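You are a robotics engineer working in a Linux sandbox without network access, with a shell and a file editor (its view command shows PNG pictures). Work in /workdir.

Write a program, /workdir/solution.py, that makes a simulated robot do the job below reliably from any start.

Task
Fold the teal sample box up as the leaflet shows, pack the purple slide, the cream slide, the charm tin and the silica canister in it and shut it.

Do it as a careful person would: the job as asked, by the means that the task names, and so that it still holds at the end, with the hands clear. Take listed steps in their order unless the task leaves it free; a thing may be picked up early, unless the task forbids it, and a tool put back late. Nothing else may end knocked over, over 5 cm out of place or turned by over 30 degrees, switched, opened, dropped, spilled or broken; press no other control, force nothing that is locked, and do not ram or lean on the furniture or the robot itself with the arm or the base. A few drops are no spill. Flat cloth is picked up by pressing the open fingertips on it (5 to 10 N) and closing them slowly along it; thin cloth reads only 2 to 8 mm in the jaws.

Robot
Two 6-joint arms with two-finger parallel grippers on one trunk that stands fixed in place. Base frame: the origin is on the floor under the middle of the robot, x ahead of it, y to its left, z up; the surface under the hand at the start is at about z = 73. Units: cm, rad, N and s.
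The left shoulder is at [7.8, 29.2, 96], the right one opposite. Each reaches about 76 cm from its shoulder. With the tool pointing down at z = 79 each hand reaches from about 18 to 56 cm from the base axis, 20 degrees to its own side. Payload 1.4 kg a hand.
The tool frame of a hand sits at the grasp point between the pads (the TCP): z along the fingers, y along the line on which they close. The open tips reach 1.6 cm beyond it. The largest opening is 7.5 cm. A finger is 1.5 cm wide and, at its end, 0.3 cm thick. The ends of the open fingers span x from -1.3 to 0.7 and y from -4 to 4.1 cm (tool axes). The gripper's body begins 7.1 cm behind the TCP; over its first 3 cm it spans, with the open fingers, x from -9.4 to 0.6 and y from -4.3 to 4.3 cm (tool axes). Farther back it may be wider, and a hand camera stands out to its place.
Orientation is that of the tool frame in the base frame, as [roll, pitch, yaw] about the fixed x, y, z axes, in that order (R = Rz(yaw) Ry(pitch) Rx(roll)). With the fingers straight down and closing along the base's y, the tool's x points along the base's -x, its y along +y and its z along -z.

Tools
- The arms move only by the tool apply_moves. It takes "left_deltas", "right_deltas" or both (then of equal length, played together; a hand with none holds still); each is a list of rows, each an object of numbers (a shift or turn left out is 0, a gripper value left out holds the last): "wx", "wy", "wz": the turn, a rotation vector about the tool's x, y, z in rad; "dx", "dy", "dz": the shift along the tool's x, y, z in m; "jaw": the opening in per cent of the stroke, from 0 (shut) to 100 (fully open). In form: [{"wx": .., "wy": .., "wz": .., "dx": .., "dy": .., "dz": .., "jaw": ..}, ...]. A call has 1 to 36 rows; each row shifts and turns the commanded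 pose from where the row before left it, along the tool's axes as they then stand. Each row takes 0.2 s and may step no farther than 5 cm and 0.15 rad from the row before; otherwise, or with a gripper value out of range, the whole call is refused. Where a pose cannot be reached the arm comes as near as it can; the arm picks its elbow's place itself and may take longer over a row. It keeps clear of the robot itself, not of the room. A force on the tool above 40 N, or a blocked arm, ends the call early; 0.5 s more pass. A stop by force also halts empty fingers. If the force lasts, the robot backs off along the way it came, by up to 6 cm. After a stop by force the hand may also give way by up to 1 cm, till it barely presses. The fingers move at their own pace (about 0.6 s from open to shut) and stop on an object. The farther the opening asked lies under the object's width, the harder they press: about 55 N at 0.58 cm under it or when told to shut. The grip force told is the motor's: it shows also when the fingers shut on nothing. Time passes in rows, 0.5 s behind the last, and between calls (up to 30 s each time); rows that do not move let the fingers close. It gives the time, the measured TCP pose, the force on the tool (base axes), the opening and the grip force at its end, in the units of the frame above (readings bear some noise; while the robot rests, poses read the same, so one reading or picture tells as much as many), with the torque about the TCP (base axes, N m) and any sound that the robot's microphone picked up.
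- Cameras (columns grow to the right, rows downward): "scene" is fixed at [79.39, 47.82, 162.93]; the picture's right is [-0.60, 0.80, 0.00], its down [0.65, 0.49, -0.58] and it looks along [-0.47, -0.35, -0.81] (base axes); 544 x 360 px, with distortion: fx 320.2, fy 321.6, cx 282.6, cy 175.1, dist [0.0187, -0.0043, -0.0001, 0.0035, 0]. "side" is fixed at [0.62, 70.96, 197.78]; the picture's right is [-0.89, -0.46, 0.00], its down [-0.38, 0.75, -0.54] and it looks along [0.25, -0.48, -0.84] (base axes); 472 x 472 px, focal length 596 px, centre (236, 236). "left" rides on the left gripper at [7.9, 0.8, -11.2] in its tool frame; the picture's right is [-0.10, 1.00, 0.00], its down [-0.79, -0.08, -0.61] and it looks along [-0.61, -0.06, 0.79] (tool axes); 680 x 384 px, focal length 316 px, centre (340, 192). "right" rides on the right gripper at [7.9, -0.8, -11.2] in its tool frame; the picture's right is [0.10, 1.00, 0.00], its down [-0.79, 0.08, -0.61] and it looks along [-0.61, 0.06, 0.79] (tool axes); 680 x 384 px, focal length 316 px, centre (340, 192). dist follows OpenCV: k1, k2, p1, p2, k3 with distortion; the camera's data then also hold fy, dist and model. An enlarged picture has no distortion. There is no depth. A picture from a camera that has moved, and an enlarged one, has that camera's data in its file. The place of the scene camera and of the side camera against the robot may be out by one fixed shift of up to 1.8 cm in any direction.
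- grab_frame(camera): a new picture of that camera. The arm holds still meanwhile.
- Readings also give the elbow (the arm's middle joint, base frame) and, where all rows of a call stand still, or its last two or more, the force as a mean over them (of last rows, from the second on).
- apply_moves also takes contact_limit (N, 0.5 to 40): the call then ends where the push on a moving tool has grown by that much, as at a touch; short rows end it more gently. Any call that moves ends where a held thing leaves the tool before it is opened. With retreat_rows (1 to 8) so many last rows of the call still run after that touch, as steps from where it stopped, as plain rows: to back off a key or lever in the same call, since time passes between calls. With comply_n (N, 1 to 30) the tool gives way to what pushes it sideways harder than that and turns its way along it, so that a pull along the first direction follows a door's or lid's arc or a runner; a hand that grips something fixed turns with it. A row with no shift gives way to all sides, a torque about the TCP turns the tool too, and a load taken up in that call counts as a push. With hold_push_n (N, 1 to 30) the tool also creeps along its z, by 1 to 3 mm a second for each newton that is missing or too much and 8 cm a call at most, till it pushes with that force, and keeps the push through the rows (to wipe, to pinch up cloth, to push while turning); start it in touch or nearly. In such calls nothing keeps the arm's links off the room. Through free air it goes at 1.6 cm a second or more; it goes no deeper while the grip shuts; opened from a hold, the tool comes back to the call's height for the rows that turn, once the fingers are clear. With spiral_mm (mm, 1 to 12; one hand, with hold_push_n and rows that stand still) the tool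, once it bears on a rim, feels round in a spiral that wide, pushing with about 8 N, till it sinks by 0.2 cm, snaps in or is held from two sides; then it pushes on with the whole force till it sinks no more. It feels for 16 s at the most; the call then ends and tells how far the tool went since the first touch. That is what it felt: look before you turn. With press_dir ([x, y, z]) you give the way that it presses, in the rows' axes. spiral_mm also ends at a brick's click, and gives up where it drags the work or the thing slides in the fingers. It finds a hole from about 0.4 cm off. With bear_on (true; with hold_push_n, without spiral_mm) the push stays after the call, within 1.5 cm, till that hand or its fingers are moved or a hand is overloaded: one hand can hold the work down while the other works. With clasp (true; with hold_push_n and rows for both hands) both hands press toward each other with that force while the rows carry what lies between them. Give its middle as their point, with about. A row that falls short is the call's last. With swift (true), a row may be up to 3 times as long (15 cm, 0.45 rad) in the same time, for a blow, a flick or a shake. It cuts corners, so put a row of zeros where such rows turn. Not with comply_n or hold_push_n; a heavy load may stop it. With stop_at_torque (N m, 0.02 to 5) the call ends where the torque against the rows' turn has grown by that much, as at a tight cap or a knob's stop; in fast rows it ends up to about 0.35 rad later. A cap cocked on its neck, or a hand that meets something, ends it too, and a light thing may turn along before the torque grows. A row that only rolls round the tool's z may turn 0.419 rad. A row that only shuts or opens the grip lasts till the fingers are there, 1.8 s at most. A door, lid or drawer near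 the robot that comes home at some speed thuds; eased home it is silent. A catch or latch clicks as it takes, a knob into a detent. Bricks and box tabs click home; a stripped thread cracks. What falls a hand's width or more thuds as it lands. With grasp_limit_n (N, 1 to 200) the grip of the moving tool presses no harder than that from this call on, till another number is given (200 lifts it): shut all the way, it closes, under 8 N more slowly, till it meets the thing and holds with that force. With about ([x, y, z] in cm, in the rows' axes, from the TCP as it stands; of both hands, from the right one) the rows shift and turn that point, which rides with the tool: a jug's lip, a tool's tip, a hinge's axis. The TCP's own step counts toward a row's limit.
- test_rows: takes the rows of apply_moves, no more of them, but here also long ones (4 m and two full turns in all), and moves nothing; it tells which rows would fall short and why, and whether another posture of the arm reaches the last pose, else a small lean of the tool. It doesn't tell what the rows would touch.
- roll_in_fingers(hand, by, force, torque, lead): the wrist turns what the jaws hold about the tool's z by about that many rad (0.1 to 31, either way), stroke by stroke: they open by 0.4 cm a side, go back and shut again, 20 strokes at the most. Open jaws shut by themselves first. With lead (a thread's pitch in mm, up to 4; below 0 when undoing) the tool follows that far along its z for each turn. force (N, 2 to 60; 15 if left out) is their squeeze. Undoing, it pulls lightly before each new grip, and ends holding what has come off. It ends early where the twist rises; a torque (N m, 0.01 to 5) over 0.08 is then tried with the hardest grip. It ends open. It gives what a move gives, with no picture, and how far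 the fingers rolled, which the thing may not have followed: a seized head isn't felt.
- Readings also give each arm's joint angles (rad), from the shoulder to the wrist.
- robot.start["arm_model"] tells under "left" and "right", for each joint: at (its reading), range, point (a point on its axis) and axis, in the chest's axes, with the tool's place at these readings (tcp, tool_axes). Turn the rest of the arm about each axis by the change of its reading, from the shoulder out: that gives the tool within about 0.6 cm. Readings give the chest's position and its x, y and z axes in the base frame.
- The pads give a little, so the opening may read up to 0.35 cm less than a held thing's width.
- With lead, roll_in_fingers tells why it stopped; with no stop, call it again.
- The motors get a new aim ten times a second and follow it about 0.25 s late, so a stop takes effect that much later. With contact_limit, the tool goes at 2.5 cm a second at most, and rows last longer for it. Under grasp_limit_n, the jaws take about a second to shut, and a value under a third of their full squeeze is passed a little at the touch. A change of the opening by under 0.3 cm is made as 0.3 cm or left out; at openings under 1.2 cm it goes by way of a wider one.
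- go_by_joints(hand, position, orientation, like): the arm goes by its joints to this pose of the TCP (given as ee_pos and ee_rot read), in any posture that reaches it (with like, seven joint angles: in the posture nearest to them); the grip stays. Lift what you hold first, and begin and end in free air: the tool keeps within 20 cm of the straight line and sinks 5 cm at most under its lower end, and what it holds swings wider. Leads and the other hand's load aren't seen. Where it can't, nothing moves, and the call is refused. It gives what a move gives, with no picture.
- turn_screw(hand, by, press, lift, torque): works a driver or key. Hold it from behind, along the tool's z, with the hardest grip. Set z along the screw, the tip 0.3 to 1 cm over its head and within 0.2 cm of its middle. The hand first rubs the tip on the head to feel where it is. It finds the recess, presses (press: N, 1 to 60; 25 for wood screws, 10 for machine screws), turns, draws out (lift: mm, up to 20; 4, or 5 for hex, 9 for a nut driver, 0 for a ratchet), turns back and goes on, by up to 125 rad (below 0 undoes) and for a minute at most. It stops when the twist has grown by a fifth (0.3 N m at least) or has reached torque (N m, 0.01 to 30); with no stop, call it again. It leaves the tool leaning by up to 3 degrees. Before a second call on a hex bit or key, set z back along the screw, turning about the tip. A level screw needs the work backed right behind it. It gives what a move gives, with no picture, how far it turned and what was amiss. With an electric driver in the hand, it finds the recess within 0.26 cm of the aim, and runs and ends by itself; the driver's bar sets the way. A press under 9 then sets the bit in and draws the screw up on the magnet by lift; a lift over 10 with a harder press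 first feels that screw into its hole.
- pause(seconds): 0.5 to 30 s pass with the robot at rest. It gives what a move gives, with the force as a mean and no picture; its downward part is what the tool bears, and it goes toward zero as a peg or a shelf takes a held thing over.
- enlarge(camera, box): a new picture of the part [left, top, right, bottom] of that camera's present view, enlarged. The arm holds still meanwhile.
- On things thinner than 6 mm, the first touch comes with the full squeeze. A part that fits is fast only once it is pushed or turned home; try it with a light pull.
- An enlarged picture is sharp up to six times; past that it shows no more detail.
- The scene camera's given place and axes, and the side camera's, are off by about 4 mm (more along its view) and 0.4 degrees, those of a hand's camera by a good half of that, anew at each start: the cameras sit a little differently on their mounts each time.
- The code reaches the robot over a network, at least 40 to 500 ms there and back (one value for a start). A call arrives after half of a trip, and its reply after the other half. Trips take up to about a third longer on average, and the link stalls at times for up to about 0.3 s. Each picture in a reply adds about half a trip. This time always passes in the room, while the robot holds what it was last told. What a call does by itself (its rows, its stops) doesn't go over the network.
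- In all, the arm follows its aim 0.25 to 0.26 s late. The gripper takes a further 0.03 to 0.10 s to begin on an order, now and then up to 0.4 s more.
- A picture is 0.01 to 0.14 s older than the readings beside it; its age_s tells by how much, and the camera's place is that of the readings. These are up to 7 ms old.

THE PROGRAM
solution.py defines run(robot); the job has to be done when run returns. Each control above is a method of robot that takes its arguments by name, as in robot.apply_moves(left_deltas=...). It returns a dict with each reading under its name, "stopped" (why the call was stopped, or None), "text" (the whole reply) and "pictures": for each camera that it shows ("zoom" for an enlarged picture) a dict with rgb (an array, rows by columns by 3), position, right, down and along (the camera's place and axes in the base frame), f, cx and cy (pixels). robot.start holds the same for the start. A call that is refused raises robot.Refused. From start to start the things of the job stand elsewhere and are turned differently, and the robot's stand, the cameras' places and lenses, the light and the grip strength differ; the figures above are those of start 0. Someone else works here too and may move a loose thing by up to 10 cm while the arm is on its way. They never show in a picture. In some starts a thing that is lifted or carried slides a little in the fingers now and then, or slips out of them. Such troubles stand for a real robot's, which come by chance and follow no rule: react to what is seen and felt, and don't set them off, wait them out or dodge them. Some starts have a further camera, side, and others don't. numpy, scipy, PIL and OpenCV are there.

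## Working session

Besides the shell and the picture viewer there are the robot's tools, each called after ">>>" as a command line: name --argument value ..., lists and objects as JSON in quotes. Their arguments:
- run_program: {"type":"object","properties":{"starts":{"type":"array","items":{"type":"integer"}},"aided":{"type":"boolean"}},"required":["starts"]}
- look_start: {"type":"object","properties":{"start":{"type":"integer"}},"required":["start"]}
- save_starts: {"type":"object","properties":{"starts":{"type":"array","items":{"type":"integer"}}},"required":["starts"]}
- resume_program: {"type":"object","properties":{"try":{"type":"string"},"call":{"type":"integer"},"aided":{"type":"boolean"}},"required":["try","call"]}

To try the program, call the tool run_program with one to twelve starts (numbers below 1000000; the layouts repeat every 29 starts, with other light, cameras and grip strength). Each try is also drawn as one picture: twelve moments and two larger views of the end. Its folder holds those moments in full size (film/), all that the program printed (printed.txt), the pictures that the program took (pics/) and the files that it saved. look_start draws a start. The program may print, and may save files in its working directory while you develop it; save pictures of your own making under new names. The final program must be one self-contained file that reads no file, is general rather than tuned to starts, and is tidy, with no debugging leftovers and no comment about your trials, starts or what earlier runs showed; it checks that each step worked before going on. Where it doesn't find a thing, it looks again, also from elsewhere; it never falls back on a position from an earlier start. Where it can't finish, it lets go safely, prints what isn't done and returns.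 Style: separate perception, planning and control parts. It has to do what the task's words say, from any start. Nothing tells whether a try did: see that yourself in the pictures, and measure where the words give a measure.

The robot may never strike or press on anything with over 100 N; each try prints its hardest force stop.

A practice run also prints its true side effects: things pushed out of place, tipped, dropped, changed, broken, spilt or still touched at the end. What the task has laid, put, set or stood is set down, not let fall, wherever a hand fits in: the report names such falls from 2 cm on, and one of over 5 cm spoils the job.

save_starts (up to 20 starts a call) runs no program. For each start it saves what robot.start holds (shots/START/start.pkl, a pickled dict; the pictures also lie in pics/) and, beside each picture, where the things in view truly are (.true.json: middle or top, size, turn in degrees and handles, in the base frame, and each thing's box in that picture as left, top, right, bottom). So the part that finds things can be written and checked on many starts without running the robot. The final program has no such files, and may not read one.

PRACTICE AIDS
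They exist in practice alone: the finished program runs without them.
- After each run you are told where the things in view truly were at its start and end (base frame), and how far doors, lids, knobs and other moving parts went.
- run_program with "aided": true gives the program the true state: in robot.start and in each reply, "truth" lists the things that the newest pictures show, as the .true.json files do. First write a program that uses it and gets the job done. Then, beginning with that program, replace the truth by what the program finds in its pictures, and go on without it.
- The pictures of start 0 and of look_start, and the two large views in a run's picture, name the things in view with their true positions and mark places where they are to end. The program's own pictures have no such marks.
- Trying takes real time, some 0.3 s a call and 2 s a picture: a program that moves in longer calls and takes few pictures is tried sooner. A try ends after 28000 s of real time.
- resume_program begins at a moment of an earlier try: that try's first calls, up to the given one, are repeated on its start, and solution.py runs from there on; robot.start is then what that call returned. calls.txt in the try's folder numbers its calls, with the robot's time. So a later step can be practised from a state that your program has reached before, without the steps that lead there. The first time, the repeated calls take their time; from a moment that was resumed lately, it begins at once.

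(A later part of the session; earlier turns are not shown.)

```bash
cd /workdir; ls; cat tmp/seg.sh; ls -d */118* 2>/dev/null; wc -l src/*.py
```

```text
__pycache__
dev
mk.sh
pics
runs
shots
solution.py
src
start0
tmp
#!/bin/bash
# seg.sh RUN_startN FROM TO : compact log
awk -v a=$2 -v b=$3 '/^[0-9]+ /{c=$1} c>=a && c<=b' /workdir/runs/$1/log.txt | awk '/^[0-9]+ apply/{l=$0; getline n; print l " ||" n; next} /##|LOOK/{print}' | sed -E "s/apply_moves \[[^]]*\]//; s/None//; s/\?//g; s/\[\] //; s/  +/ /g; s/## //; s/ ?\((the readings|hand on).*one//; s/front=90 top=8.*be-=[0-9]*//; s/: the force on the tool passed its limit at//; ${4:-}" | cut -c1-${W:-190}
runs/118_start119
runs/118_start120
runs/118_start123
runs/118_start127
runs/118_start139
runs/118_start143
   413 src/a_geometry.py
   628 src/b_perception.py
   812 src/c_planning.py
   150 src/d_control.py
   290 src/e_worker.py
   235 src/f_task.py
  2528 total
```

```bash
cd /workdir; cat src/e_worker.py src/f_task.py
```

```text
# ======================================================================================================
# Control: strokes made with an eye on the box and the samples
# ======================================================================================================

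SIDES = dict(zip(HANDS, (1, -1)))
PARKED = {hand: pose((30, 36 * s, 98), tool_axes(-EZ, -EX)) for hand, s in SIDES.items()}
OVERLOOKS = [((30, 14, 102), (0.15, 0, -1), (-1, 0, 0)), ((44, 16, 104), (0.45, -0.35, -1), (0.3, 1, 0)),
             ((36, 8, 90), (0.2, -0.3, -1), (-1, -0.6, 0)), ((46, 26, 104), (0.5, 0.2, -1), (-0.2, -1, 0)),
             ((50, 34, 98), (0.4, 0, -1), (-1, 0, 0)), ((30, 26, 102), (0, 0, -1), (0, -1, 0)),
             ((30, 36, 98), (0, 0, -1), (-1, 0, 0))]
PATCHES = lifted(list(itertools.product((68, 52, 36), (-10, -30, -50, 10, 30, 50))), TABLE)


class Unreachable(Unfinished):
    """No stroke of the kind can be made."""


class Worker:
    def __init__(self, robot):
        self.belief = Belief(robot.start)
        self.arms = Arms(robot, self.belief)
        self.view = self.table = None
        self.samples = {}
        self.other_shapes = []
        self.tried = []

    @property
    def box(self):
        return self.belief.box

    @property
    def obstacles(self):
        fixed = self.table.obstacles if self.table else np.zeros((0, 3))
        return np.vstack([fixed, *(thing.cloud() for thing in (*self.samples.values(), *self.other_shapes))])

    def things_besides(self, name):
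        return np.vstack([self.table.obstacles, *(sample.cloud() for sample in self.samples.values() if sample.name != name)])

    # Free air

    def route(self, hand, start, goal):
        idle = Aim(self.arms.tool(other(hand)), self.arms.openings[other(hand)])
        things = np.vstack([self.box.cloud(), self.obstacles, hand_points(idle)])
        return route(self.belief.arms[hand], start, goal, things, 7 if self.arms.carrying[hand] else 3)

    def go(self, hand, aim):
        self.arms.travel(hand, self.route(hand, self.arms.tool(hand), aim.pose), aim)

    def park(self, *hands):
        for hand in hands:
            if gap(self.arms.tool(hand), PARKED[hand])[0] > 3:
                self.go(hand, Aim(PARKED[hand], FULL_OPENING))

    def withdraw(self):
        """Lets go of any card and takes both hands away, the higher one first; one at the trunk first moves off it."""
        for hand in sorted(HANDS, key=lambda hand: -self.arms.tool(hand)[2, 3]):
            tool, opening = self.arms.tool(hand), min(self.arms.openings[hand] + 1.2, FULL_OPENING)
            tool = shifted(tool, np.clip(25 - tool[0, 3], 0, 2) * EX)
            for aim in (Aim(tool, opening, wait=3), Aim(self.route(hand, tool, PARKED[hand])[0], opening)):
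                with contextlib.suppress(Stopped):
                    self.arms.follow(hand, [aim])
            with contextlib.suppress(Stopped):
                self.park(hand)

    # Choosing strokes

    def path(self, strokes, most, back=True):
        """The poses of one hand's strokes, with the ways to them and back, thinned out."""
        hand = strokes[0].hand
        last, aims = self.arms.tool(hand), []
        for stroke in strokes:
            aims += [Aim(T, 0) for T in self.route(hand, last, stroke.aims[0].pose)[:-1]] + stroke.aims
            last = aims[-1].pose
        aims += [Aim(T, 0) for T in self.route(hand, last, PARKED[hand]) if back]
        poses = self.belief.arms[hand].tool(commanded_joints(self.belief, hand, aims)[0])
        return list(poses[np.unique(np.linspace(0, len(poses) - 1, most).round().astype(int))])

    def first_allowed(self, plans):
        """The first plan, a row of strokes for one hand, that the robot can follow with the other hand parked."""
        for strokes in plans[:12]:
            self.park(other(strokes[0].hand))
            if self.arms.allows({strokes[0].hand: self.path(strokes, 34)}):
                return strokes
        raise Unreachable("a hand cannot get there")

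    def choose(self, strokes):
        return self.first_allowed([[stroke] for stroke in ranked(self.belief, strokes, self.obstacles, 12)])[0]

    def choose_held(self, strokes, holding):
        self.park(*HANDS)
        for stroke, hold in itertools.islice(best_pairs(self.belief, strokes, holding, self.obstacles), 25):
            self.arms.set_fingers(stroke.hand, stroke.widest)
            if self.arms.allows({hold.hand: self.path([hold], 8, False), stroke.hand: self.path([stroke], 28)}):
                return stroke, hold
        raise Unreachable("the two hands cannot get there together")

    # Making strokes

    def begin(self, stroke):
        """Takes a hand to its stroke, looks once more, and returns the aims moved to where the box is."""
        planned = stroke.aims[0].box.place
        self.go(stroke.hand, stroke.aims[0])
        lost = not self.look(stroke.hand) and (mismatch(self.view, self.box) > (0.25, 0.6)).any()
        distance, angle = gap(planned, self.box.place)
        if lost or distance > 3.5 or angle > 0.2:
            raise Stopped("the box has moved")
        return displaced(stroke, self.box.place @ inverse(planned)).aims

    def varied(self, strokes):
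        """The strokes, with less merit for those that are like one made before."""
        for stroke in strokes:
            stroke.merit -= 0.4 * sum(stroke.is_like(earlier) for earlier in self.tried)
            yield stroke

    def make(self, strokes):
        stroke = self.choose(self.varied(strokes))
        self.tried.append(stroke)
        self.arms.follow(stroke.hand, self.begin(stroke))

    def make_held(self, strokes, spots, press=20):
        """Makes a stroke while the other hand pins the box down at one of the spots."""
        spots = [spot for spot in spots if self.table.inset(self.box.point(*spot)) > 2.5]
        stroke, hold = self.choose_held(self.varied(strokes), lambda hand: holding_strokes(self.box, hand, spots, press))
        self.tried.append(stroke)
        pinning = self.begin(hold)
        self.arms.follow(hold.hand, pinning)
        self.arms.follow(stroke.hand, self.begin(stroke))
        self.park(stroke.hand)
        self.arms.follow(hold.hand, pinning[-2::-1])

    # Looking

    def look(self, hand, anywhere=False, otherwise=None):
        self.view = self.arms.view(hand)
        return self.belief.update(self.view, anywhere, otherwise)

    def look_at(self, points, distances, liking, earlier, otherwise=None):
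        """Looks at some points from a side that is not among the earlier ones, and adds it to these."""
        def merits(lines):
            return liking(lines) - sum(2 * np.exp(8 * (lines @ line - 1)) for line in earlier)

        try:
            stroke = self.choose(viewing_strokes(self.belief, self.box, points, self.box.cloud()[::25], distances, merits))
            earlier.append(unit((stroke.aims[0].pose @ self.belief.cameras[stroke.hand])[:3, 3] - points.mean(0)))
            self.go(stroke.hand, stroke.aims[0])
        except Stopped as stop:
            self.withdraw()
            raise Unreachable("a camera cannot get there") from stop
        return self.look(stroke.hand, otherwise=otherwise)

    def inspect(self, before, expected, *watched):
        """Finds out where the box lies and how far the creases are folded that a move should have bent.

        It looks from one side after another till the watched creases are made out, as expected or as before.
        """
        expected, watched, earlier, fit = dict(expected), list(watched), [], None
        self.other_shapes = [self.box.folded({name: before[name] + share * (expected[name] - before[name]) for name in expected})
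                             for share in (0, 0.33, 0.67, 1)]
        for guess, spread, doubt in ((expected, 5, 0), (expected, 9, 0.3), (before, 5, 0.3), (before, 9, 0.3),
                                     (expected, 14, 0.3), (before, 14, 0.3), (expected, 14, 0.5), (before, 14, 0.5)):
            self.belief.loosen("place", (1, 1, 3))
            self.belief.loosen("creases", [4 * (spread > 10 and not fit)] * len(CREASES))
            for name in expected:
                self.belief.expect({name: guess[name]}, spread + doubt * abs(expected[name] - before[name]))
            box, name, fit = self.box, watched[0] if watched else "base", None
            with contextlib.suppress(Unreachable):
                fit = self.look_at(moved(box.frames[name], SURFACES[name][::3]), (22, 28), partial(telling, box, name), earlier,
                                   {name: (before if guess is expected else expected)[name] for name in expected})
            for name in [name for name in watched if fit and fit.shows(name) and (self.belief.spread(name) < 2.5 or len(earlier) > 1)]:
                watched.remove(name)
                del expected[name]
            if fit and not watched:
                self.other_shapes = []
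                return
        raise Unfinished("the box cannot be made out")

    def survey(self):
        """Finds the blank, learns the arms' errors from it, maps the table and finds the samples."""
        views, found = [], False
        for hand in HANDS * 2:
            if found and len(views) >= 2 * len(OVERLOOKS):
                break
            for place, fingers, camera in np.array(OVERLOOKS) * (1, SIDES[hand], 1):
                with contextlib.suppress(Stopped):
                    self.park(other(hand))
                    self.go(hand, Aim(pose(place, tool_axes(fingers, camera)), FULL_OPENING))
                found = bool(self.look(hand, not found)) or found
                views.append(self.view)
        if not found:
            raise Unfinished("the box is not to be seen")
        for view in views:
            self.belief.locate(view)
        self.table = Table(views, self.box.cloud())
        for sample in SAMPLES:
            self.samples[sample.name] = self.sighted(views, sample) or self.search(sample, views)
        self.table = Table(views, np.vstack([thing.cloud() for thing in (self.box, *self.samples.values())]))

    def sighted(self, views, sample):
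        others = [known for name, known in self.samples.items() if name != sample.name]
        return best_sighting(views, self.box, sample, lambda seen: (
            self.table.inset(seen.spine()).min() > -5 and all(known.room(seen.spine()) > 0 for known in others)))

    def search(self, sample, views):
        """Looks for a sample where it was last, then further and further from there; adds the views taken."""
        patches, earlier = PATCHES[self.table.inset(PATCHES) > -5], []
        if sample.place is not None:
            last = sample.spine().mean(0)
            patches = [last] * 3 + sorted(patches, key=lambda patch: np.linalg.norm(patch - last))
        for i, patch in enumerate(patches):
            close = sample.place is not None and i < 2
            with contextlib.suppress(Unreachable):
                self.look_at(patch + BALL * (sample.radius + 4 * sample.is_slide if close else 9) * (1, 1, 0.3),
                             (20, 25) if close else (27, 32), lambda lines: 4 * lines[:, 2], earlier if close else [])
                views.append(self.view)
                if seen := self.sighted([self.view], sample):
                    return seen
        raise Unfinished(f"the {sample.name} is not to be seen")

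    def find(self, name):
        self.samples[name] = self.search(self.samples[name], [])
        return self.samples[name]

    # Moving things

    def drag(self, goal):
        """Slides the box to a place with a fingertip of each hand."""
        box, rows = self.box, (-17 if self.box.angles["front"] < 20 else -2, 22)
        ends = []
        for hand, y in zip(HANDS, rows if box.direction(EY)[1] < 0 else rows[::-1]):
            spots = [(x, y) for x in (0, 4, -4, 7, -7)
                     if min(self.table.inset(shape.point(x, y)) for shape in (box, box.at(goal))) > 2]
            ends.append(ranked(self.belief, dragging_strokes(box, hand, spots, goal), self.obstacles, 12))
        self.park(*HANDS)
        for pair in sorted(itertools.product(*ends), key=lambda pair: -pair[0].merit - pair[1].merit
                           - comfort(arm_room(self.belief, *pair), 7))[:12]:
            if self.arms.allows({stroke.hand: self.path([stroke], 18, False) for stroke in pair}):
                return self.arms.pass_through({stroke.hand: self.begin(stroke) for stroke in pair})
        raise Unreachable("the box cannot be slid")

    def holds_something(self, hand):
        return 1.5 < self.arms.openings[hand] < FULL_OPENING - 0.8

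    def carry(self, sample, places, into_box):
        """Takes a sample to one of the places, if it can; where it then is remains to be seen."""
        del self.samples[sample.name]
        try:
            grasp, setting = self.first_allowed(best_carriages(self.belief, self.box, sample, places, self.obstacles, into_box))
            self.go(grasp.hand, grasp.aims[0])
            self.look(grasp.hand)
            if unit(self.view.pose[:3, 3] - sample.spine().mean(0))[2] > 0.6:
                seen = self.sighted([self.view], sample)
                if seen and np.linalg.norm(seen.spine() - sample.spine(), axis=1).max() < 2.5:
                    grasp = displaced(grasp, flat_pose(*seen.place) @ inverse(flat_pose(*sample.place)))
                    sample = seen
                elif self.view.bares(sample.cloud()) > 0.9:
                    return
            if self.take_up(grasp) and self.set_down(setting, into_box, grasp):
                sample = sample.at(place_of(setting.aims[2].pose @ inverse(grasp.aims[2].pose) @ flat_pose(*sample.place)))
        finally:
            self.arms.carrying = dict.fromkeys(HANDS, False)
            self.samples[sample.name] = sample

    def take_up(self, grasp):
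        self.arms.follow(grasp.hand, grasp.aims[:4])
        self.arms.carrying[grasp.hand] = self.holds_something(grasp.hand)
        if not self.arms.carrying[grasp.hand]:
            self.arms.follow(grasp.hand, grasp.aims[2::-1])
            return False
        with contextlib.suppress(Stopped):
            self.arms.follow(grasp.hand, grasp.aims[4:])
        return self.holds_something(grasp.hand)

    def set_down(self, setting, into_box, grasp):
        """Returns whether the sample got there. If its way is barred twice, it goes back to where it was taken."""
        hand = setting.hand
        for stroke in (setting, setting, replace(grasp, aims=grasp.aims[::-1])):
            with contextlib.suppress(Stopped):
                if into_box and stroke is setting:
                    aims = self.begin(stroke)
                else:
                    aims = stroke.aims
                    self.go(hand, aims[0])
                if self.holds_something(hand):
                    self.arms.follow(hand, aims)
                    return stroke is setting
            if not self.holds_something(hand) or self.arms.told_openings[hand] > 0:
                break
        raise Stopped("the sample has left the fingers")


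# ======================================================================================================
# The task
# ======================================================================================================

TRIES = 6
PIN_SPOTS = list(itertools.product((-4, 0, 4), (-17, -11, -5, 5, 11, 17)))
ROLLED = {"front": 89.5, "top": 80, "inner": 99, "side+": 89, "side-": 89}
SPRUNG = {"front": 48, "top": 45, "inner": 58}


def easing(*values):
    """What is asked for at one try after another; the last value stays."""
    return itertools.chain(values, itertools.repeat(values[-1]))


class Job(Worker):
    """The leaflet's steps. Each is repeated till a look shows that it has worked."""

    def attempt(self, move, *arguments):
        try:
            move(*arguments)
        except Stopped:
            self.withdraw()

    def repeat(self, what, done, move, expected, *watched, failed=None, at_least=0):
        """Makes a move till it is done; `expected` and `failed` are the creases' angles if it works and if not."""
        for count in range(TRIES):
            before = self.box.angles
            if count >= at_least and done(before):
                return
            self.attempt(move)
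            self.inspect(before | (failed or {}), expected, *watched)
        if not done(self.box.angles):
            raise Unfinished(what)

    def bring(self, kinds, barred):
        """Slides the box to the station that suits some kinds of strokes best, unless they go about as well where it lies."""
        def worth(place):
            bests = [ranked(self.belief, kind(self.box.at(place)), self.obstacles, 6) for kind in kinds]
            return sum(best[0].merit if best else -6 for best in bests) - sum(3 for x in barred if abs(x - place[0]) < 1.2)

        def suits(enough):
            place = place_of(self.box.place)
            return abs(place[1] - places[0, 1]) < 3 and abs(wrapped(place[2] - places[0, 2])) < 5 and worth(place) > enough

        places = stations(self.box, self.table)
        if not suits(-0.6):
            worths = np.array([worth(place) for place in places])
            best = np.argmax(np.convolve(np.pad(worths, 1, "edge"), (1, 2, 1), "valid") - abs(places[:, 0] - 40.5) / 5)
            wanted = easing(*worths[best] - (0.5, 0.5, 0.8, 2, 4))
            with contextlib.suppress(Unfinished):
                self.repeat("the box cannot be slid", lambda _: suits(next(wanted)), lambda: self.drag(places[best]), {})

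    def work(self, kind, spots=None, press=20, then=()):
        """Makes a stroke of some kind, at a place that suits it and those that then follow; spots are for pinning."""
        barred = []
        for last in (False, False, True):
            self.bring((kind, *then), barred)
            try:
                return self.make_held(kind(self.box), spots, press) if spots else self.make(kind(self.box))
            except Unreachable:
                if last:
                    raise
                barred.append(self.box.place[0, 3])

    def far_first(self, kind):
        return sorted((kind + "+", kind + "-"), key=lambda name: -self.box.crease(name)[0][0])

    def move_sample(self, name, places, done, into_box=False):
        for _ in range(TRIES):
            sample = self.find(name)
            if done(sample):
                return
            self.attempt(self.carry, sample, places(sample), into_box)
        if not done(self.find(name)):
            raise Unfinished(f"the {name} cannot be moved")

    def put_aside(self, name, room):
        """Sets a sample down within easy reach, where it has this room."""
        sample = self.find(name)
        places = resting_places(self.belief, sample, self.table, np.vstack([self.things_besides(name), self.box.cloud()]), room)
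        self.move_sample(name, lambda _: places,
                         lambda seen: any(seen.distance(seen.at(place)) < 2.2 for _, place in places))

    def make_room(self):
        room = work_zone(self.box, stations(self.box, self.table))
        for name in list(self.samples):
            if room(self.samples[name]) < 0:
                self.put_aside(name, room)

    def sweep(self, name, spots, places, outermost=None, **how):
        """Folds a panel up. If it lies flat, its free edge is first raised far enough for a finger to get under it."""
        outermost = outermost or name
        bent = FRONT if name == "front" else [name]
        sweeps = partial(sweeping_strokes, name=name, places=places, outermost=outermost, **how)

        def lifts(box):
            return lifting_strokes(box, outermost, places) if self.table.inset(box.crease(outermost)[0]) > 1.5 else ()

        self.repeat(f"the {outermost} cannot be raised", lambda now: sum(now[crease] for crease in bent) > 6.5,
                    lambda: self.work(lifts, then=[sweeps]), dict.fromkeys(bent, 10 / len(bent)), outermost)
        self.work(sweeps, spots)

    def fold_sides(self):
        for side in self.far_first("side"):
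            wanted = easing(86.5, 86.5, 84, 80, 76)
            self.repeat(f"the {side} wall does not stand", lambda now: now[side] > next(wanted),
                        lambda: self.sweep(side, PIN_SPOTS, (-4.5, 0, 4.5), end=139, depth=1.2, presses=(10, 18, 25, 31)),
                        {side: 87} | dict.fromkeys(children(side), -14), side)

    def right_sides(self):
        for side in ("side+", "side-"):
            wanted = easing(85, 83, 81, 79, 77)
            with contextlib.suppress(Unfinished):
                self.repeat(f"the {side} wall leans", lambda now: now[side] > next(wanted),
                            lambda: self.work(partial(righting_strokes, side=side), PIN_SPOTS), {side: 88}, side)

    def fold_ears(self):
        for ear in [ear for side in self.far_first("side")[::-1] for ear in children(side)]:
            side = PANELS[ear].parent
            self.repeat(f"the {ear} does not stay in", lambda now: now[ear] > 87,
                        lambda: self.work(partial(ear_strokes, name=ear, end=174), PIN_SPOTS), {ear: 93, side: 85}, ear, side)
        self.right_sides()

    def lock_front(self, spots, places):
        """Rolls the inner wall in and presses it home; if its tabs miss their slots, it is wiped down once more."""
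        def press():
            self.make(pressing_strokes(self.box, -7.0, RIM + 0.3, 15, (*FRONT, "base")))

        self.repeat("the inner wall springs out", lambda now: now["front"] > 82 and now["top"] + now["inner"] > 160,
                    lambda: self.work(rolling_strokes, spots), ROLLED, "front", failed=SPRUNG)
        press()
        if self.arms.clicks < 2:
            self.make(seating_strokes(self.box, next(places)))
            press()

    def fold_front(self):
        spots = [(x, y) for x, y in PIN_SPOTS if y > 0]
        self.repeat("the front wall does not rise", lambda now: now["front"] > 28,
                    lambda: self.sweep("front", spots, (-1.5, 0, 1.5), "inner", end=92, depth=4.2, tilts=(55, 50, 45)),
                    {"front": 44, "top": 11, "inner": 3, "side+": 84, "side-": 84}, "front", "side+", "side-")
        self.right_sides()
        self.arms.clicks = 0
        self.repeat("the tabs do not click home", lambda _: self.arms.clicks >= 2,
                    partial(self.lock_front, spots, itertools.cycle((0, 3, -3))), ROLLED, "front", failed=SPRUNG)
        self.belief.expect(dict.fromkeys(("front", "side+", "side-", "front ear+", "front ear-"), 89.7) | {"top": 84, "inner": 95.5}, 1)

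    def fold_lid(self):
        spots = list(itertools.product((-5, 0, 5), (11, 16, 21)))
        for wing in self.far_first("wing"):
            self.repeat(f"the {wing} does not stand", lambda now: now[wing] > 89,
                        lambda: self.sweep(wing, spots, (-1, 0, 1), end=172, depth=1.4), {wing: 94}, wing)
        spots = list(itertools.product((-7, -4, 4, 7), (16.5, 18.5)))
        self.repeat("the flap does not stay bent", lambda now: now["flap"] > 40,
                    lambda: self.sweep("flap", spots, (-3, 0, 3), end=104, depth=1.4), {"flap": 54}, "flap")
        floor = list(itertools.product((-4, 0, 4), (-4, -2, 0)))
        self.repeat("the back wall does not rise", lambda now: now["back"] > 24,
                    lambda: self.work(raising_strokes, floor, 12), {"back": 33, "lid": 2, "flap": 54}, "back")

    def pack(self, name):
        """Puts a sample into the box, by way of a handier place if need be."""
        def put_in():
            self.move_sample(name, lambda sample: slot_places(self.box, sample, self.things_besides(name)),
                             lambda sample: is_packed(self.box, sample) and leaves_room(self.box, sample), True)

        try:
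            try:
                put_in()
            except Unreachable:
                if not is_packed(self.box, self.samples[name], -0.5):
                    self.put_aside(name, lambda sample: sample.room(self.box.cloud()) - 6)
                    put_in()
        except Unfinished:
            if not is_packed(self.box, self.samples[name], -0.5):
                raise

    def over_flap(self, hand):
        """Takes a hand over the lid's front corner, looks there, and returns the aims that tuck the flap in."""
        self.arms.set_fingers(hand, 5.8)
        tucks = ranked(self.belief, tucking_strokes(self.box, hand), self.obstacles)
        tuck = next((tuck for tuck in tucks if self.arms.allows({hand: self.path([tuck], 30, False)})), None)
        if not tuck:
            raise Unreachable("the flap cannot be reached")
        above = tuck.aims[0]
        self.go(hand, replace(above, pose=shifted(above.pose, 10 * self.box.direction(-EY))))
        self.arms.follow(hand, [replace(above, wait=2)])
        self.look(hand)
        return min(tucking_strokes(self.box, hand), key=lambda tuck: np.dot(gap(tuck.aims[0].pose, above.pose), (1, 20))).aims

    def tuck(self):
        """One hand pushes the lid half way over and then backs the wall; the other guides the flap in."""
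        stroke, hold = self.choose_held(shutting_strokes(self.box), lambda hand: rim_holding_strokes(self.box, hand))
        pusher, tucker = stroke.hand, hold.hand
        pinning = self.begin(hold)
        self.arms.follow(tucker, pinning)
        pushing = self.begin(stroke)
        self.arms.follow(pusher, pushing)
        self.arms.follow(tucker, pinning[-2::-1])
        self.belief.expect({"back": 90}, 1.5)
        self.belief.expect({"lid": 52, "flap": self.box.angles["flap"]}, 4)
        tucking = self.over_flap(tucker)
        going, backing = backing_aims(self.box, pushing[-1], tucking[3:])
        self.arms.follow(tucker, tucking[:3])
        self.arms.follow(pusher, going)
        self.arms.pass_through({tucker: tucking[3:], pusher: backing})
        self.arms.follow(pusher, [raised(backing[-1], 8)])

    def shut(self):
        self.samples.clear()
        self.repeat("the flap is not tucked in", lambda now: now["back"] + now["lid"] > 162, self.tuck,
                    {"back": 87, "lid": 82, "flap": 93}, "lid", failed={"back": 49, "lid": 41, "flap": 62})
        self.repeat("the lid is not down", lambda now: now["back"] + now["lid"] > 177, lambda: self.make(
            pressing_strokes(self.box, -3, self.box.point(0, 24, 0, "lid")[2] - TABLE, 10, (*LID, *FRONT))),
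            {"back": 88, "lid": 93}, "lid", at_least=1)

    def steps(self):
        return [("finding the things", self.survey), ("making room", self.make_room),
                ("the side walls", self.fold_sides), ("the ears", self.fold_ears), ("the front wall", self.fold_front),
                ("the lid", self.fold_lid), *((f"packing the {s.name}", partial(self.pack, s.name)) for s in SAMPLES),
                ("shutting the box", self.shut)]


def run(robot):
    job = Job(robot)
    steps = job.steps()
    try:
        while steps:
            steps[0][1]()
            steps.pop(0)
        print("The box is folded, packed and shut.")
    except (Unfinished, Stopped, robot.Refused) as trouble:
        print(f"Stopped: {trouble}. Not done: {', '.join(name for name, _ in steps)}.")
    job.withdraw()
```

```bash
cd /workdir; grep -n "^def \|^class " src/c_planning.py; sed -n '/^# Samples/,$p' src/c_planning.py | head -5
```

```text
12:class Aim:
26:class Stroke:
46:def displaced(stroke, motion):
51:def commanded_joints(belief, hand, aims):
65:def finger_span(back):
70:def finger_distance(points, opening):
77:def body_distance(points):
88:def hand_points(aim):
97:def hand_room(stroke, points):
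103:def clearance(stroke, obstacles):
118:def link_points(arm, joints):
130:def trunk_room(arm, stroke):
141:def arm_room(belief, first, second):
148:def comfort(room, enough):
153:def ranked(belief, strokes, obstacles, keep=40):
172:def best_pairs(belief, strokes, holding, obstacles):
192:def route(arm, start, goal, obstacles, enough):
216:def telling(box, name, lines):
223:def viewing_strokes(belief, box, points, context, distances, liking):
255:def panel_width(name):
262:def lowest_corner(R):
267:def leaning(up, out, axis, lean, flip):
272:def lifting_strokes(box, name, places):
299:def touched_with(name):
303:def children(name):
307:def rest_angle(folded_to):
312:def crease_moment(name, angle, rest):
319:def sweeping_strokes(box, name, places, end, depth, presses=(), outermost=None, tilts=(20, 10, 0)):
366:def touching(box, name, R, spot, rest, off=0.0, **more):
378:def raised(aim, by, **changes):
382:def ear_strokes(box, name, end):
418:def righting_strokes(box, side):
436:def rolling_strokes(box):
495:def wiping_aims(box, R, along):
511:def seating_strokes(box, along):
519:def pressing_strokes(box, y, first, press, touches):
534:def holding_strokes(box, hand, spots, press=20):
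550:def dragging_strokes(box, hand, spots, goal):
573:def places_between(start, goal):
580:def on_lid(box, R, along, back, lid, **more):
589:def lid_pushes(box, R, along, *ends):
603:def raising_strokes(box):
628:def shutting_strokes(box):
636:def before_box(box):
643:def rim_holding_strokes(box, hand, press=12):
654:def tucking_strokes(box, hand):
683:def backing_aims(box, pushing, tucking):
704:def stations(box, table):
718:def work_zone(box, places):
726:def resting_places(belief, sample, table, others, room):
742:def slot_places(box, sample, others):
756:def is_packed(box, sample, spare=0.0):
762:def leaves_room(box, sample):
767:def holds(sample, exact):
780:def grasping_strokes(box, sample, exact):
794:def setting_strokes(box, sample, grasp, places, width):
806:def best_carriages(belief, box, sample, places, obstacles, exact):
```

```bash
cd /workdir; W=260 tmp/seg.sh 118_start139 570 700 | grep -v "^[0-9]* .*||" | head -70
```

```text
570 LOOK left -1.00 n0 err[0.3 -2.4 -3.5] front86/90 top83/87 inner96/92
570 SIGHT charm tin [34.8 8.8 -0.0] [34.6 10.7 74.4 72.0 0.0]
570 STEP packing the silica canister
574 LOOK right -1.00 n0 err[0.3 -2.4 -3.5] front86/90 top83/87 inner96/92
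574 SIGHT silica canister [65.2 -47.0 0.0] [68.3 -42.7 74.5 55.0 0.0]
574 CARRY silica canister [65.2 -47.0 0.0] True
577 LOOK right -1.00 n0 err[0.3 -2.4 -3.5] front86/90 top83/87 inner96/92
577 SIGHT silica canister [68.3 -42.7 74.5 55.0 0.0]
580 LOOK right -1.00 n0 err[0.3 -2.4 -3.5] front86/90 top83/87 inner96/92
580 SIGHT silica canister [65.0 -46.9 0.0] [68.3 -42.7 74.5 55.0 0.0]
580 CARRY silica canister [65.0 -46.9 0.0] True
583 LOOK right -1.00 n0 err[0.3 -2.4 -3.5] front86/90 top83/87 inner96/92
583 SIGHT silica canister [68.3 -42.7 74.5 55.0 0.0]
587 LOOK right -1.00 n0 err[0.3 -2.4 -3.5] front86/90 top83/87 inner96/92
587 SIGHT silica canister [65.1 -46.7 0.0] [68.3 -42.7 74.5 55.0 0.0]
587 CARRY silica canister [65.1 -46.7 0.0] True
591 LOOK right -1.00 n0 err[0.3 -2.4 -3.5] front86/90 top83/87 inner96/92
591 SIGHT silica canister [68.3 -42.7 74.5 55.0 0.0]
595 LOOK right -1.00 n0 err[0.3 -2.4 -3.5] front86/90 top83/87 inner96/92
595 SIGHT silica canister [65.1 -46.9 0.0] [68.3 -42.7 74.5 55.0 0.0]
595 CARRY silica canister [65.1 -46.9 0.0] True
599 LOOK right -1.00 n0 err[0.3 -2.4 -3.5] front86/90 top83/87 inner96/92
599 SIGHT silica canister [68.3 -42.7 74.5 55.0 0.0]
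602 LOOK right -1.00 n0 err[0.3 -2.4 -3.5] front86/90 top83/87 inner96/92
602 SIGHT silica canister [65.1 -46.9 0.0] [68.3 -42.7 74.5 55.0 0.0]
602 CARRY silica canister [65.1 -46.9 0.0] True
605 LOOK right -1.00 n0 err[0.3 -2.4 -3.5] front86/90 top83/87 inner96/92
605 SIGHT silica canister [68.3 -42.7 74.5 55.0 0.0]
608 LOOK right -1.00 n0 err[0.3 -2.4 -3.5] front86/90 top83/87 inner96/92
608 SIGHT silica canister [65.1 -46.9 -0.0] [68.3 -42.7 74.5 55.0 0.0]
608 CARRY silica canister [65.1 -46.9 -0.0] True
611 LOOK right -1.00 n0 err[0.3 -2.4 -3.5] front86/90 top83/87 inner96/92
611 SIGHT silica canister [68.3 -42.7 74.5 55.0 0.0]
615 LOOK right -1.00 n0 err[0.3 -2.4 -3.5] front86/90 top83/87 inner96/92
615 SIGHT silica canister [65.1 -46.9 -0.0] [68.3 -42.7 74.5 55.0 0.0]
```

```bash
cd /workdir; ls runs/118_start139 | head -20; ls runs/118_start139/v*.jpg | wc -l; grep -n "SIGHT\|table\|TABLE" runs/118_start139/log.txt | head -20; sed -n 700,812p src/c_planning.py
```

```text
calls.txt
ck_0.pkl
ck_1.pkl
ck_2.pkl
ck_3.pkl
ck_4.pkl
ck_5.pkl
ck_6.pkl
ck_7.pkl
ck_8.pkl
ck_c121_1.pkl
ck_c175_1.pkl
ck_c210_2.pkl
ck_c233_2.pkl
ck_c255_2.pkl
ck_c277_2.pkl
ck_c299_3.pkl
ck_c333_3.pkl
ck_c367_4.pkl
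ck_c414_4.pkl
121
50:31 ## SIGHT purple slide [39.3 25.4 394.4] [38.1 27.5 75.2 36.0 0.0]
51:31 ## SIGHT cream slide [58.4 26.8 405.1] [56.9 30.1 75.2 48.0 0.0]
52:31 ## SIGHT charm tin [38.7 -47.3 0.0] [42.2 -45.7 74.1 133.0 0.0]
53:31 ## SIGHT silica canister None [68.3 -42.7 74.5 55.0 0.0]
58:34 ## SIGHT silica canister None [68.3 -42.7 74.5 55.0 0.0]
63:37 ## SIGHT silica canister [64.8 -46.2 0.0] [68.3 -42.7 74.5 55.0 0.0]
72:41 ## SIGHT purple slide [39.4 25.6 394.3] [38.1 27.5 75.2 36.0 0.0]
77:44 ## SIGHT purple slide [39.4 25.6 394.3] [38.1 27.5 75.2 36.0 0.0]
83:47 ## SIGHT purple slide [39.8 25.0 394.0] [38.1 27.5 75.2 36.0 0.0]
100:55 ## SIGHT purple slide [41.9 74.5 119.0] [36.7 76.1 75.2 121.0 0.0]
107:59 ## SIGHT cream slide [58.7 26.9 405.2] [56.9 30.1 75.2 48.0 0.0]
112:62 ## SIGHT cream slide [58.6 26.8 405.7] [56.9 30.1 75.2 48.0 0.0]
120:66 ## SIGHT cream slide [58.6 26.7 405.7] [56.9 30.1 75.2 48.0 0.0]
139:75 ## SIGHT cream slide [59.7 32.6 421.3] [57.4 36.2 75.2 65.0 0.0]
1066:523 ## SIGHT purple slide [42.0 74.5 119.5] [36.7 76.1 75.2 121.0 0.0]
1074:527 ## SIGHT purple slide [42.4 74.6 120.0] [36.7 76.1 75.2 121.0 0.0]
1093:536 ## SIGHT purple slide [44.0 9.3 449.5] [43.1 12.1 75.5 93.0 0.0]
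1100:539 ## SIGHT cream slide [59.7 32.6 421.3] [57.4 36.2 75.2 65.0 0.0]
1106:542 ## SIGHT cream slide [59.7 32.5 422.8] [57.4 36.2 75.2 65.0 0.0]
1127:552 ## SIGHT cream slide [44.5 3.0 89.4] [44.6 6.0 75.5 92.0 0.0]

SAMPLE_GRIP = 20


def stations(box, table):
    """Where the box can be worked on, from near to far.

    There it lies square to the robot with its lid to one side, well on the table and clear of what stands on it.
    """
    yaw = 180 * round(place_of(box.place)[2] / 180)
    y = -7 * cos(yaw)
    edge = 41 - table.inset(np.array([41, y, TABLE]))
    places = np.array([(x, y, yaw) for x in np.arange(max(36, edge + 6), max(46.5, edge + 14.5))])
    standing = cKDTree(table.obstacles[:, :2])
    rooms = np.array([standing.query(box.at(place).cloud()[:, :2])[0].min() for place in places])
    return places[rooms >= min(1.5, rooms.max())]


def work_zone(box, places):
    """Gives how far a sample lies beyond what the blank sweeps on its way, and beyond what the hands need round it."""
    swept = np.vstack([box.at(place).cloud()[::4] for place in places_between(place_of(box.place), places.mean(0))])
    before = lifted(list(itertools.product((-3, 0, 3), (-22, -25, -28))), 0)
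    worked = np.vstack([np.vstack([box.at(place).cloud()[::4], moved(flat_pose(*place), before)]) for place in places[::3]])
    return lambda sample: min(sample.room(swept) - 1.5, sample.room(worked) - 4.5)


def resting_places(belief, sample, table, others, room):
    """Free places on the table at which a sample is easy to take up again, and their merits."""
    spots = table.free[(table.free[:, :2] % 3 == 0).all(1) & (table.free[:, 0] > 26)]
    reach = np.linalg.norm(spots[:, :2] - belief.arms[HANDS[int(sample.place[1] < 0)]].foot[:2], axis=1)
    travel = np.linalg.norm(spots[:, :2] - sample.place[:2], axis=1)
    places = []
    near = (reach < 58) & (travel > 3.5)
    for spot, merit in zip(spots[near], (-np.maximum(reach - 45, 0) / 12 - travel / 60)[near]):
        for yaw in range(0, 360, 30 if sample.is_slide else 360):
            there = sample.at((*spot[:2], yaw))
            apart = min(there.room(others) - 2.5, table.inset(there.spine()).min() - sample.radius - 2.5)
            if apart > 0:
                places.append((merit + comfort(apart, 3) / 2 + 2 * comfort(room(there), 2), there.place))
    return sorted(places, key=lambda item: -item[0])[:60]


def slot_places(box, sample, others):
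    """Free places in the box, as near to the sample's own as can be, and their merits."""
    near, places = -np.sign(box.direction(EX)[0]), []
    for dx, dy in sorted(itertools.product(range(-16, 6), range(-8, 9)), key=np.linalg.norm):
        spot = box.point(near * (sample.slot[0] + dx), sample.slot[1] + dy)
        for yaw in (90, 270) if sample.is_slide else (0,):
            there = sample.at((*spot[:2], place_of(box.place)[2] + yaw))
            if is_packed(box, there, 0.5) and there.room(others) > 0.4 - 0.5 * sample.is_slide:
                places.append((comfort(there.room(others), 1.2) - math.hypot(dx, dy) / 2, there.place))
        if len(places) >= 8:
            break
    return places


def is_packed(box, sample, spare=0.0):
    """Whether a sample lies in the box, clear by so much of where wings and flap come down."""
    x, y, _ = moved(inverse(box.place), sample.spine()).T
    return min(10.1 - abs(x).max(), y.min() + 5.8, 7.6 - y.max()) > sample.radius + spare


def leaves_room(box, sample):
    """Whether a slide keeps to its own half of the box."""
    return not sample.is_slide or abs(moved(inverse(box.place), sample.spine())[:, 1] - sample.slot[1]).max() < 1.8


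def holds(sample, exact):
    """Where to take a sample: the lowest point of the fingertips, the line that they close on, and a merit.

    A slide that is taken askew may turn in the fingers, so that will not do where it has to be set down exactly.
    """
    if not sample.is_slide:
        return [((0, 0, height), bearing, -height / 2) for bearing in range(0, 180, 15) for height in (0.1, 0.9, 1.6)
                if height < sample.parts[0][:, 2].max() - 1]
    askew = [((0, y, 0.1), bearing, -1.8 - abs(bearing) / 30) for y in (-4.4, 4.0) for bearing in (-32, -16, 16, 32)]
    square = [((0, y, 0.1), 0, merit) for y, merit in ((-1.2, 0), (1.4, -0.1), (-2.8, -0.8), (-4.4, -1.8), (4.0, -1.8))]
    return square + ([] if exact else askew + [((x, 1.3, 1.8), 90, -2.3) for x in (1.5, -1.5)])


def grasping_strokes(box, sample, exact):
    frame = flat_pose(*sample.place)
    tilts = [0, *(way * tilt for tilt in (10, 20, 30, 36, 42, 47, 51, 55) for way in (1, -1))]
    for hand, (spot, bearing, merit), tilt, flip in itertools.product(HANDS, holds(sample, exact), tilts, (1, -1)):
        closing = frame[:3, :3] @ toward(bearing)
        R = rotation(closing, tilt) @ tool_axes(-EZ, flip * np.cross(closing, EZ))
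        pad, corner = np.array([-0.45, 0, FINGER_TIP - 0.8]), np.array([lowest_corner(R), 0, FINGER_TIP])
        T = tool_pose(moved(frame, spot) + EZ * (R @ (pad - corner))[2], R, pad)
        down = Aim(T, FULL_OPENING - 0.3, box, -2 * EZ * (spot[2] < 0.5), corner, pace=0.35, wait=1)
        shut = replace(down, opening=0, grip=SAMPLE_GRIP, wait=8)
        aims = [raised(down, 7), raised(down, 1.5, pace=1.5), down, shut, raised(shut, 1.5, pace=0.5), raised(shut, 5, pace=1.5)]
        yield Stroke(hand, aims, ("base",), merit - abs(tilt) / 40)


def setting_strokes(box, sample, grasp, places, width):
    """Sets down what a grasp holds, as it stood, and lets go; the fingers open further as they rise between the walls."""
    held = grasp.aims[2]
    for (merit, place), turn in itertools.product(places, range(0, 360, 360 if sample.is_slide else 15)):
        T = flat_pose(*place + (0, 0, turn)) @ inverse(flat_pose(*sample.place)) @ held.pose
        down = Aim(T, 0, box, -1.5 * EZ, held.at, pace=0.4, wait=2, grip=SAMPLE_GRIP)
        free = replace(down, opening=width + 1.1, push=held.push / 2, wait=4)
        aims = [raised(down, 9), raised(down, 1.2, pace=1.2), down, free]
        aims += [raised(free, rise, opening=width + spare, pace=pace) for rise, spare, pace in ((0.9, 1.8, 0.3), (3, 2.3, 0.6), (9, 2.3, 1.5))]
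        yield Stroke(grasp.hand, aims, ("base",), merit)


def best_carriages(belief, box, sample, places, obstacles, exact):
    """Pairs of a grasp and a setting down, best first."""
    pairs = []
    for grasp in ranked(belief, grasping_strokes(box, sample, exact), obstacles, 24):
        settings = setting_strokes(box, sample, grasp, places, 2 * sample.radius - sample.is_slide * 0.7)
        pairs += [(grasp, setting) for setting in ranked(belief, settings, obstacles, 6)[:2]]
    return sorted(pairs, key=lambda pair: -pair[0].merit - pair[1].merit)
```

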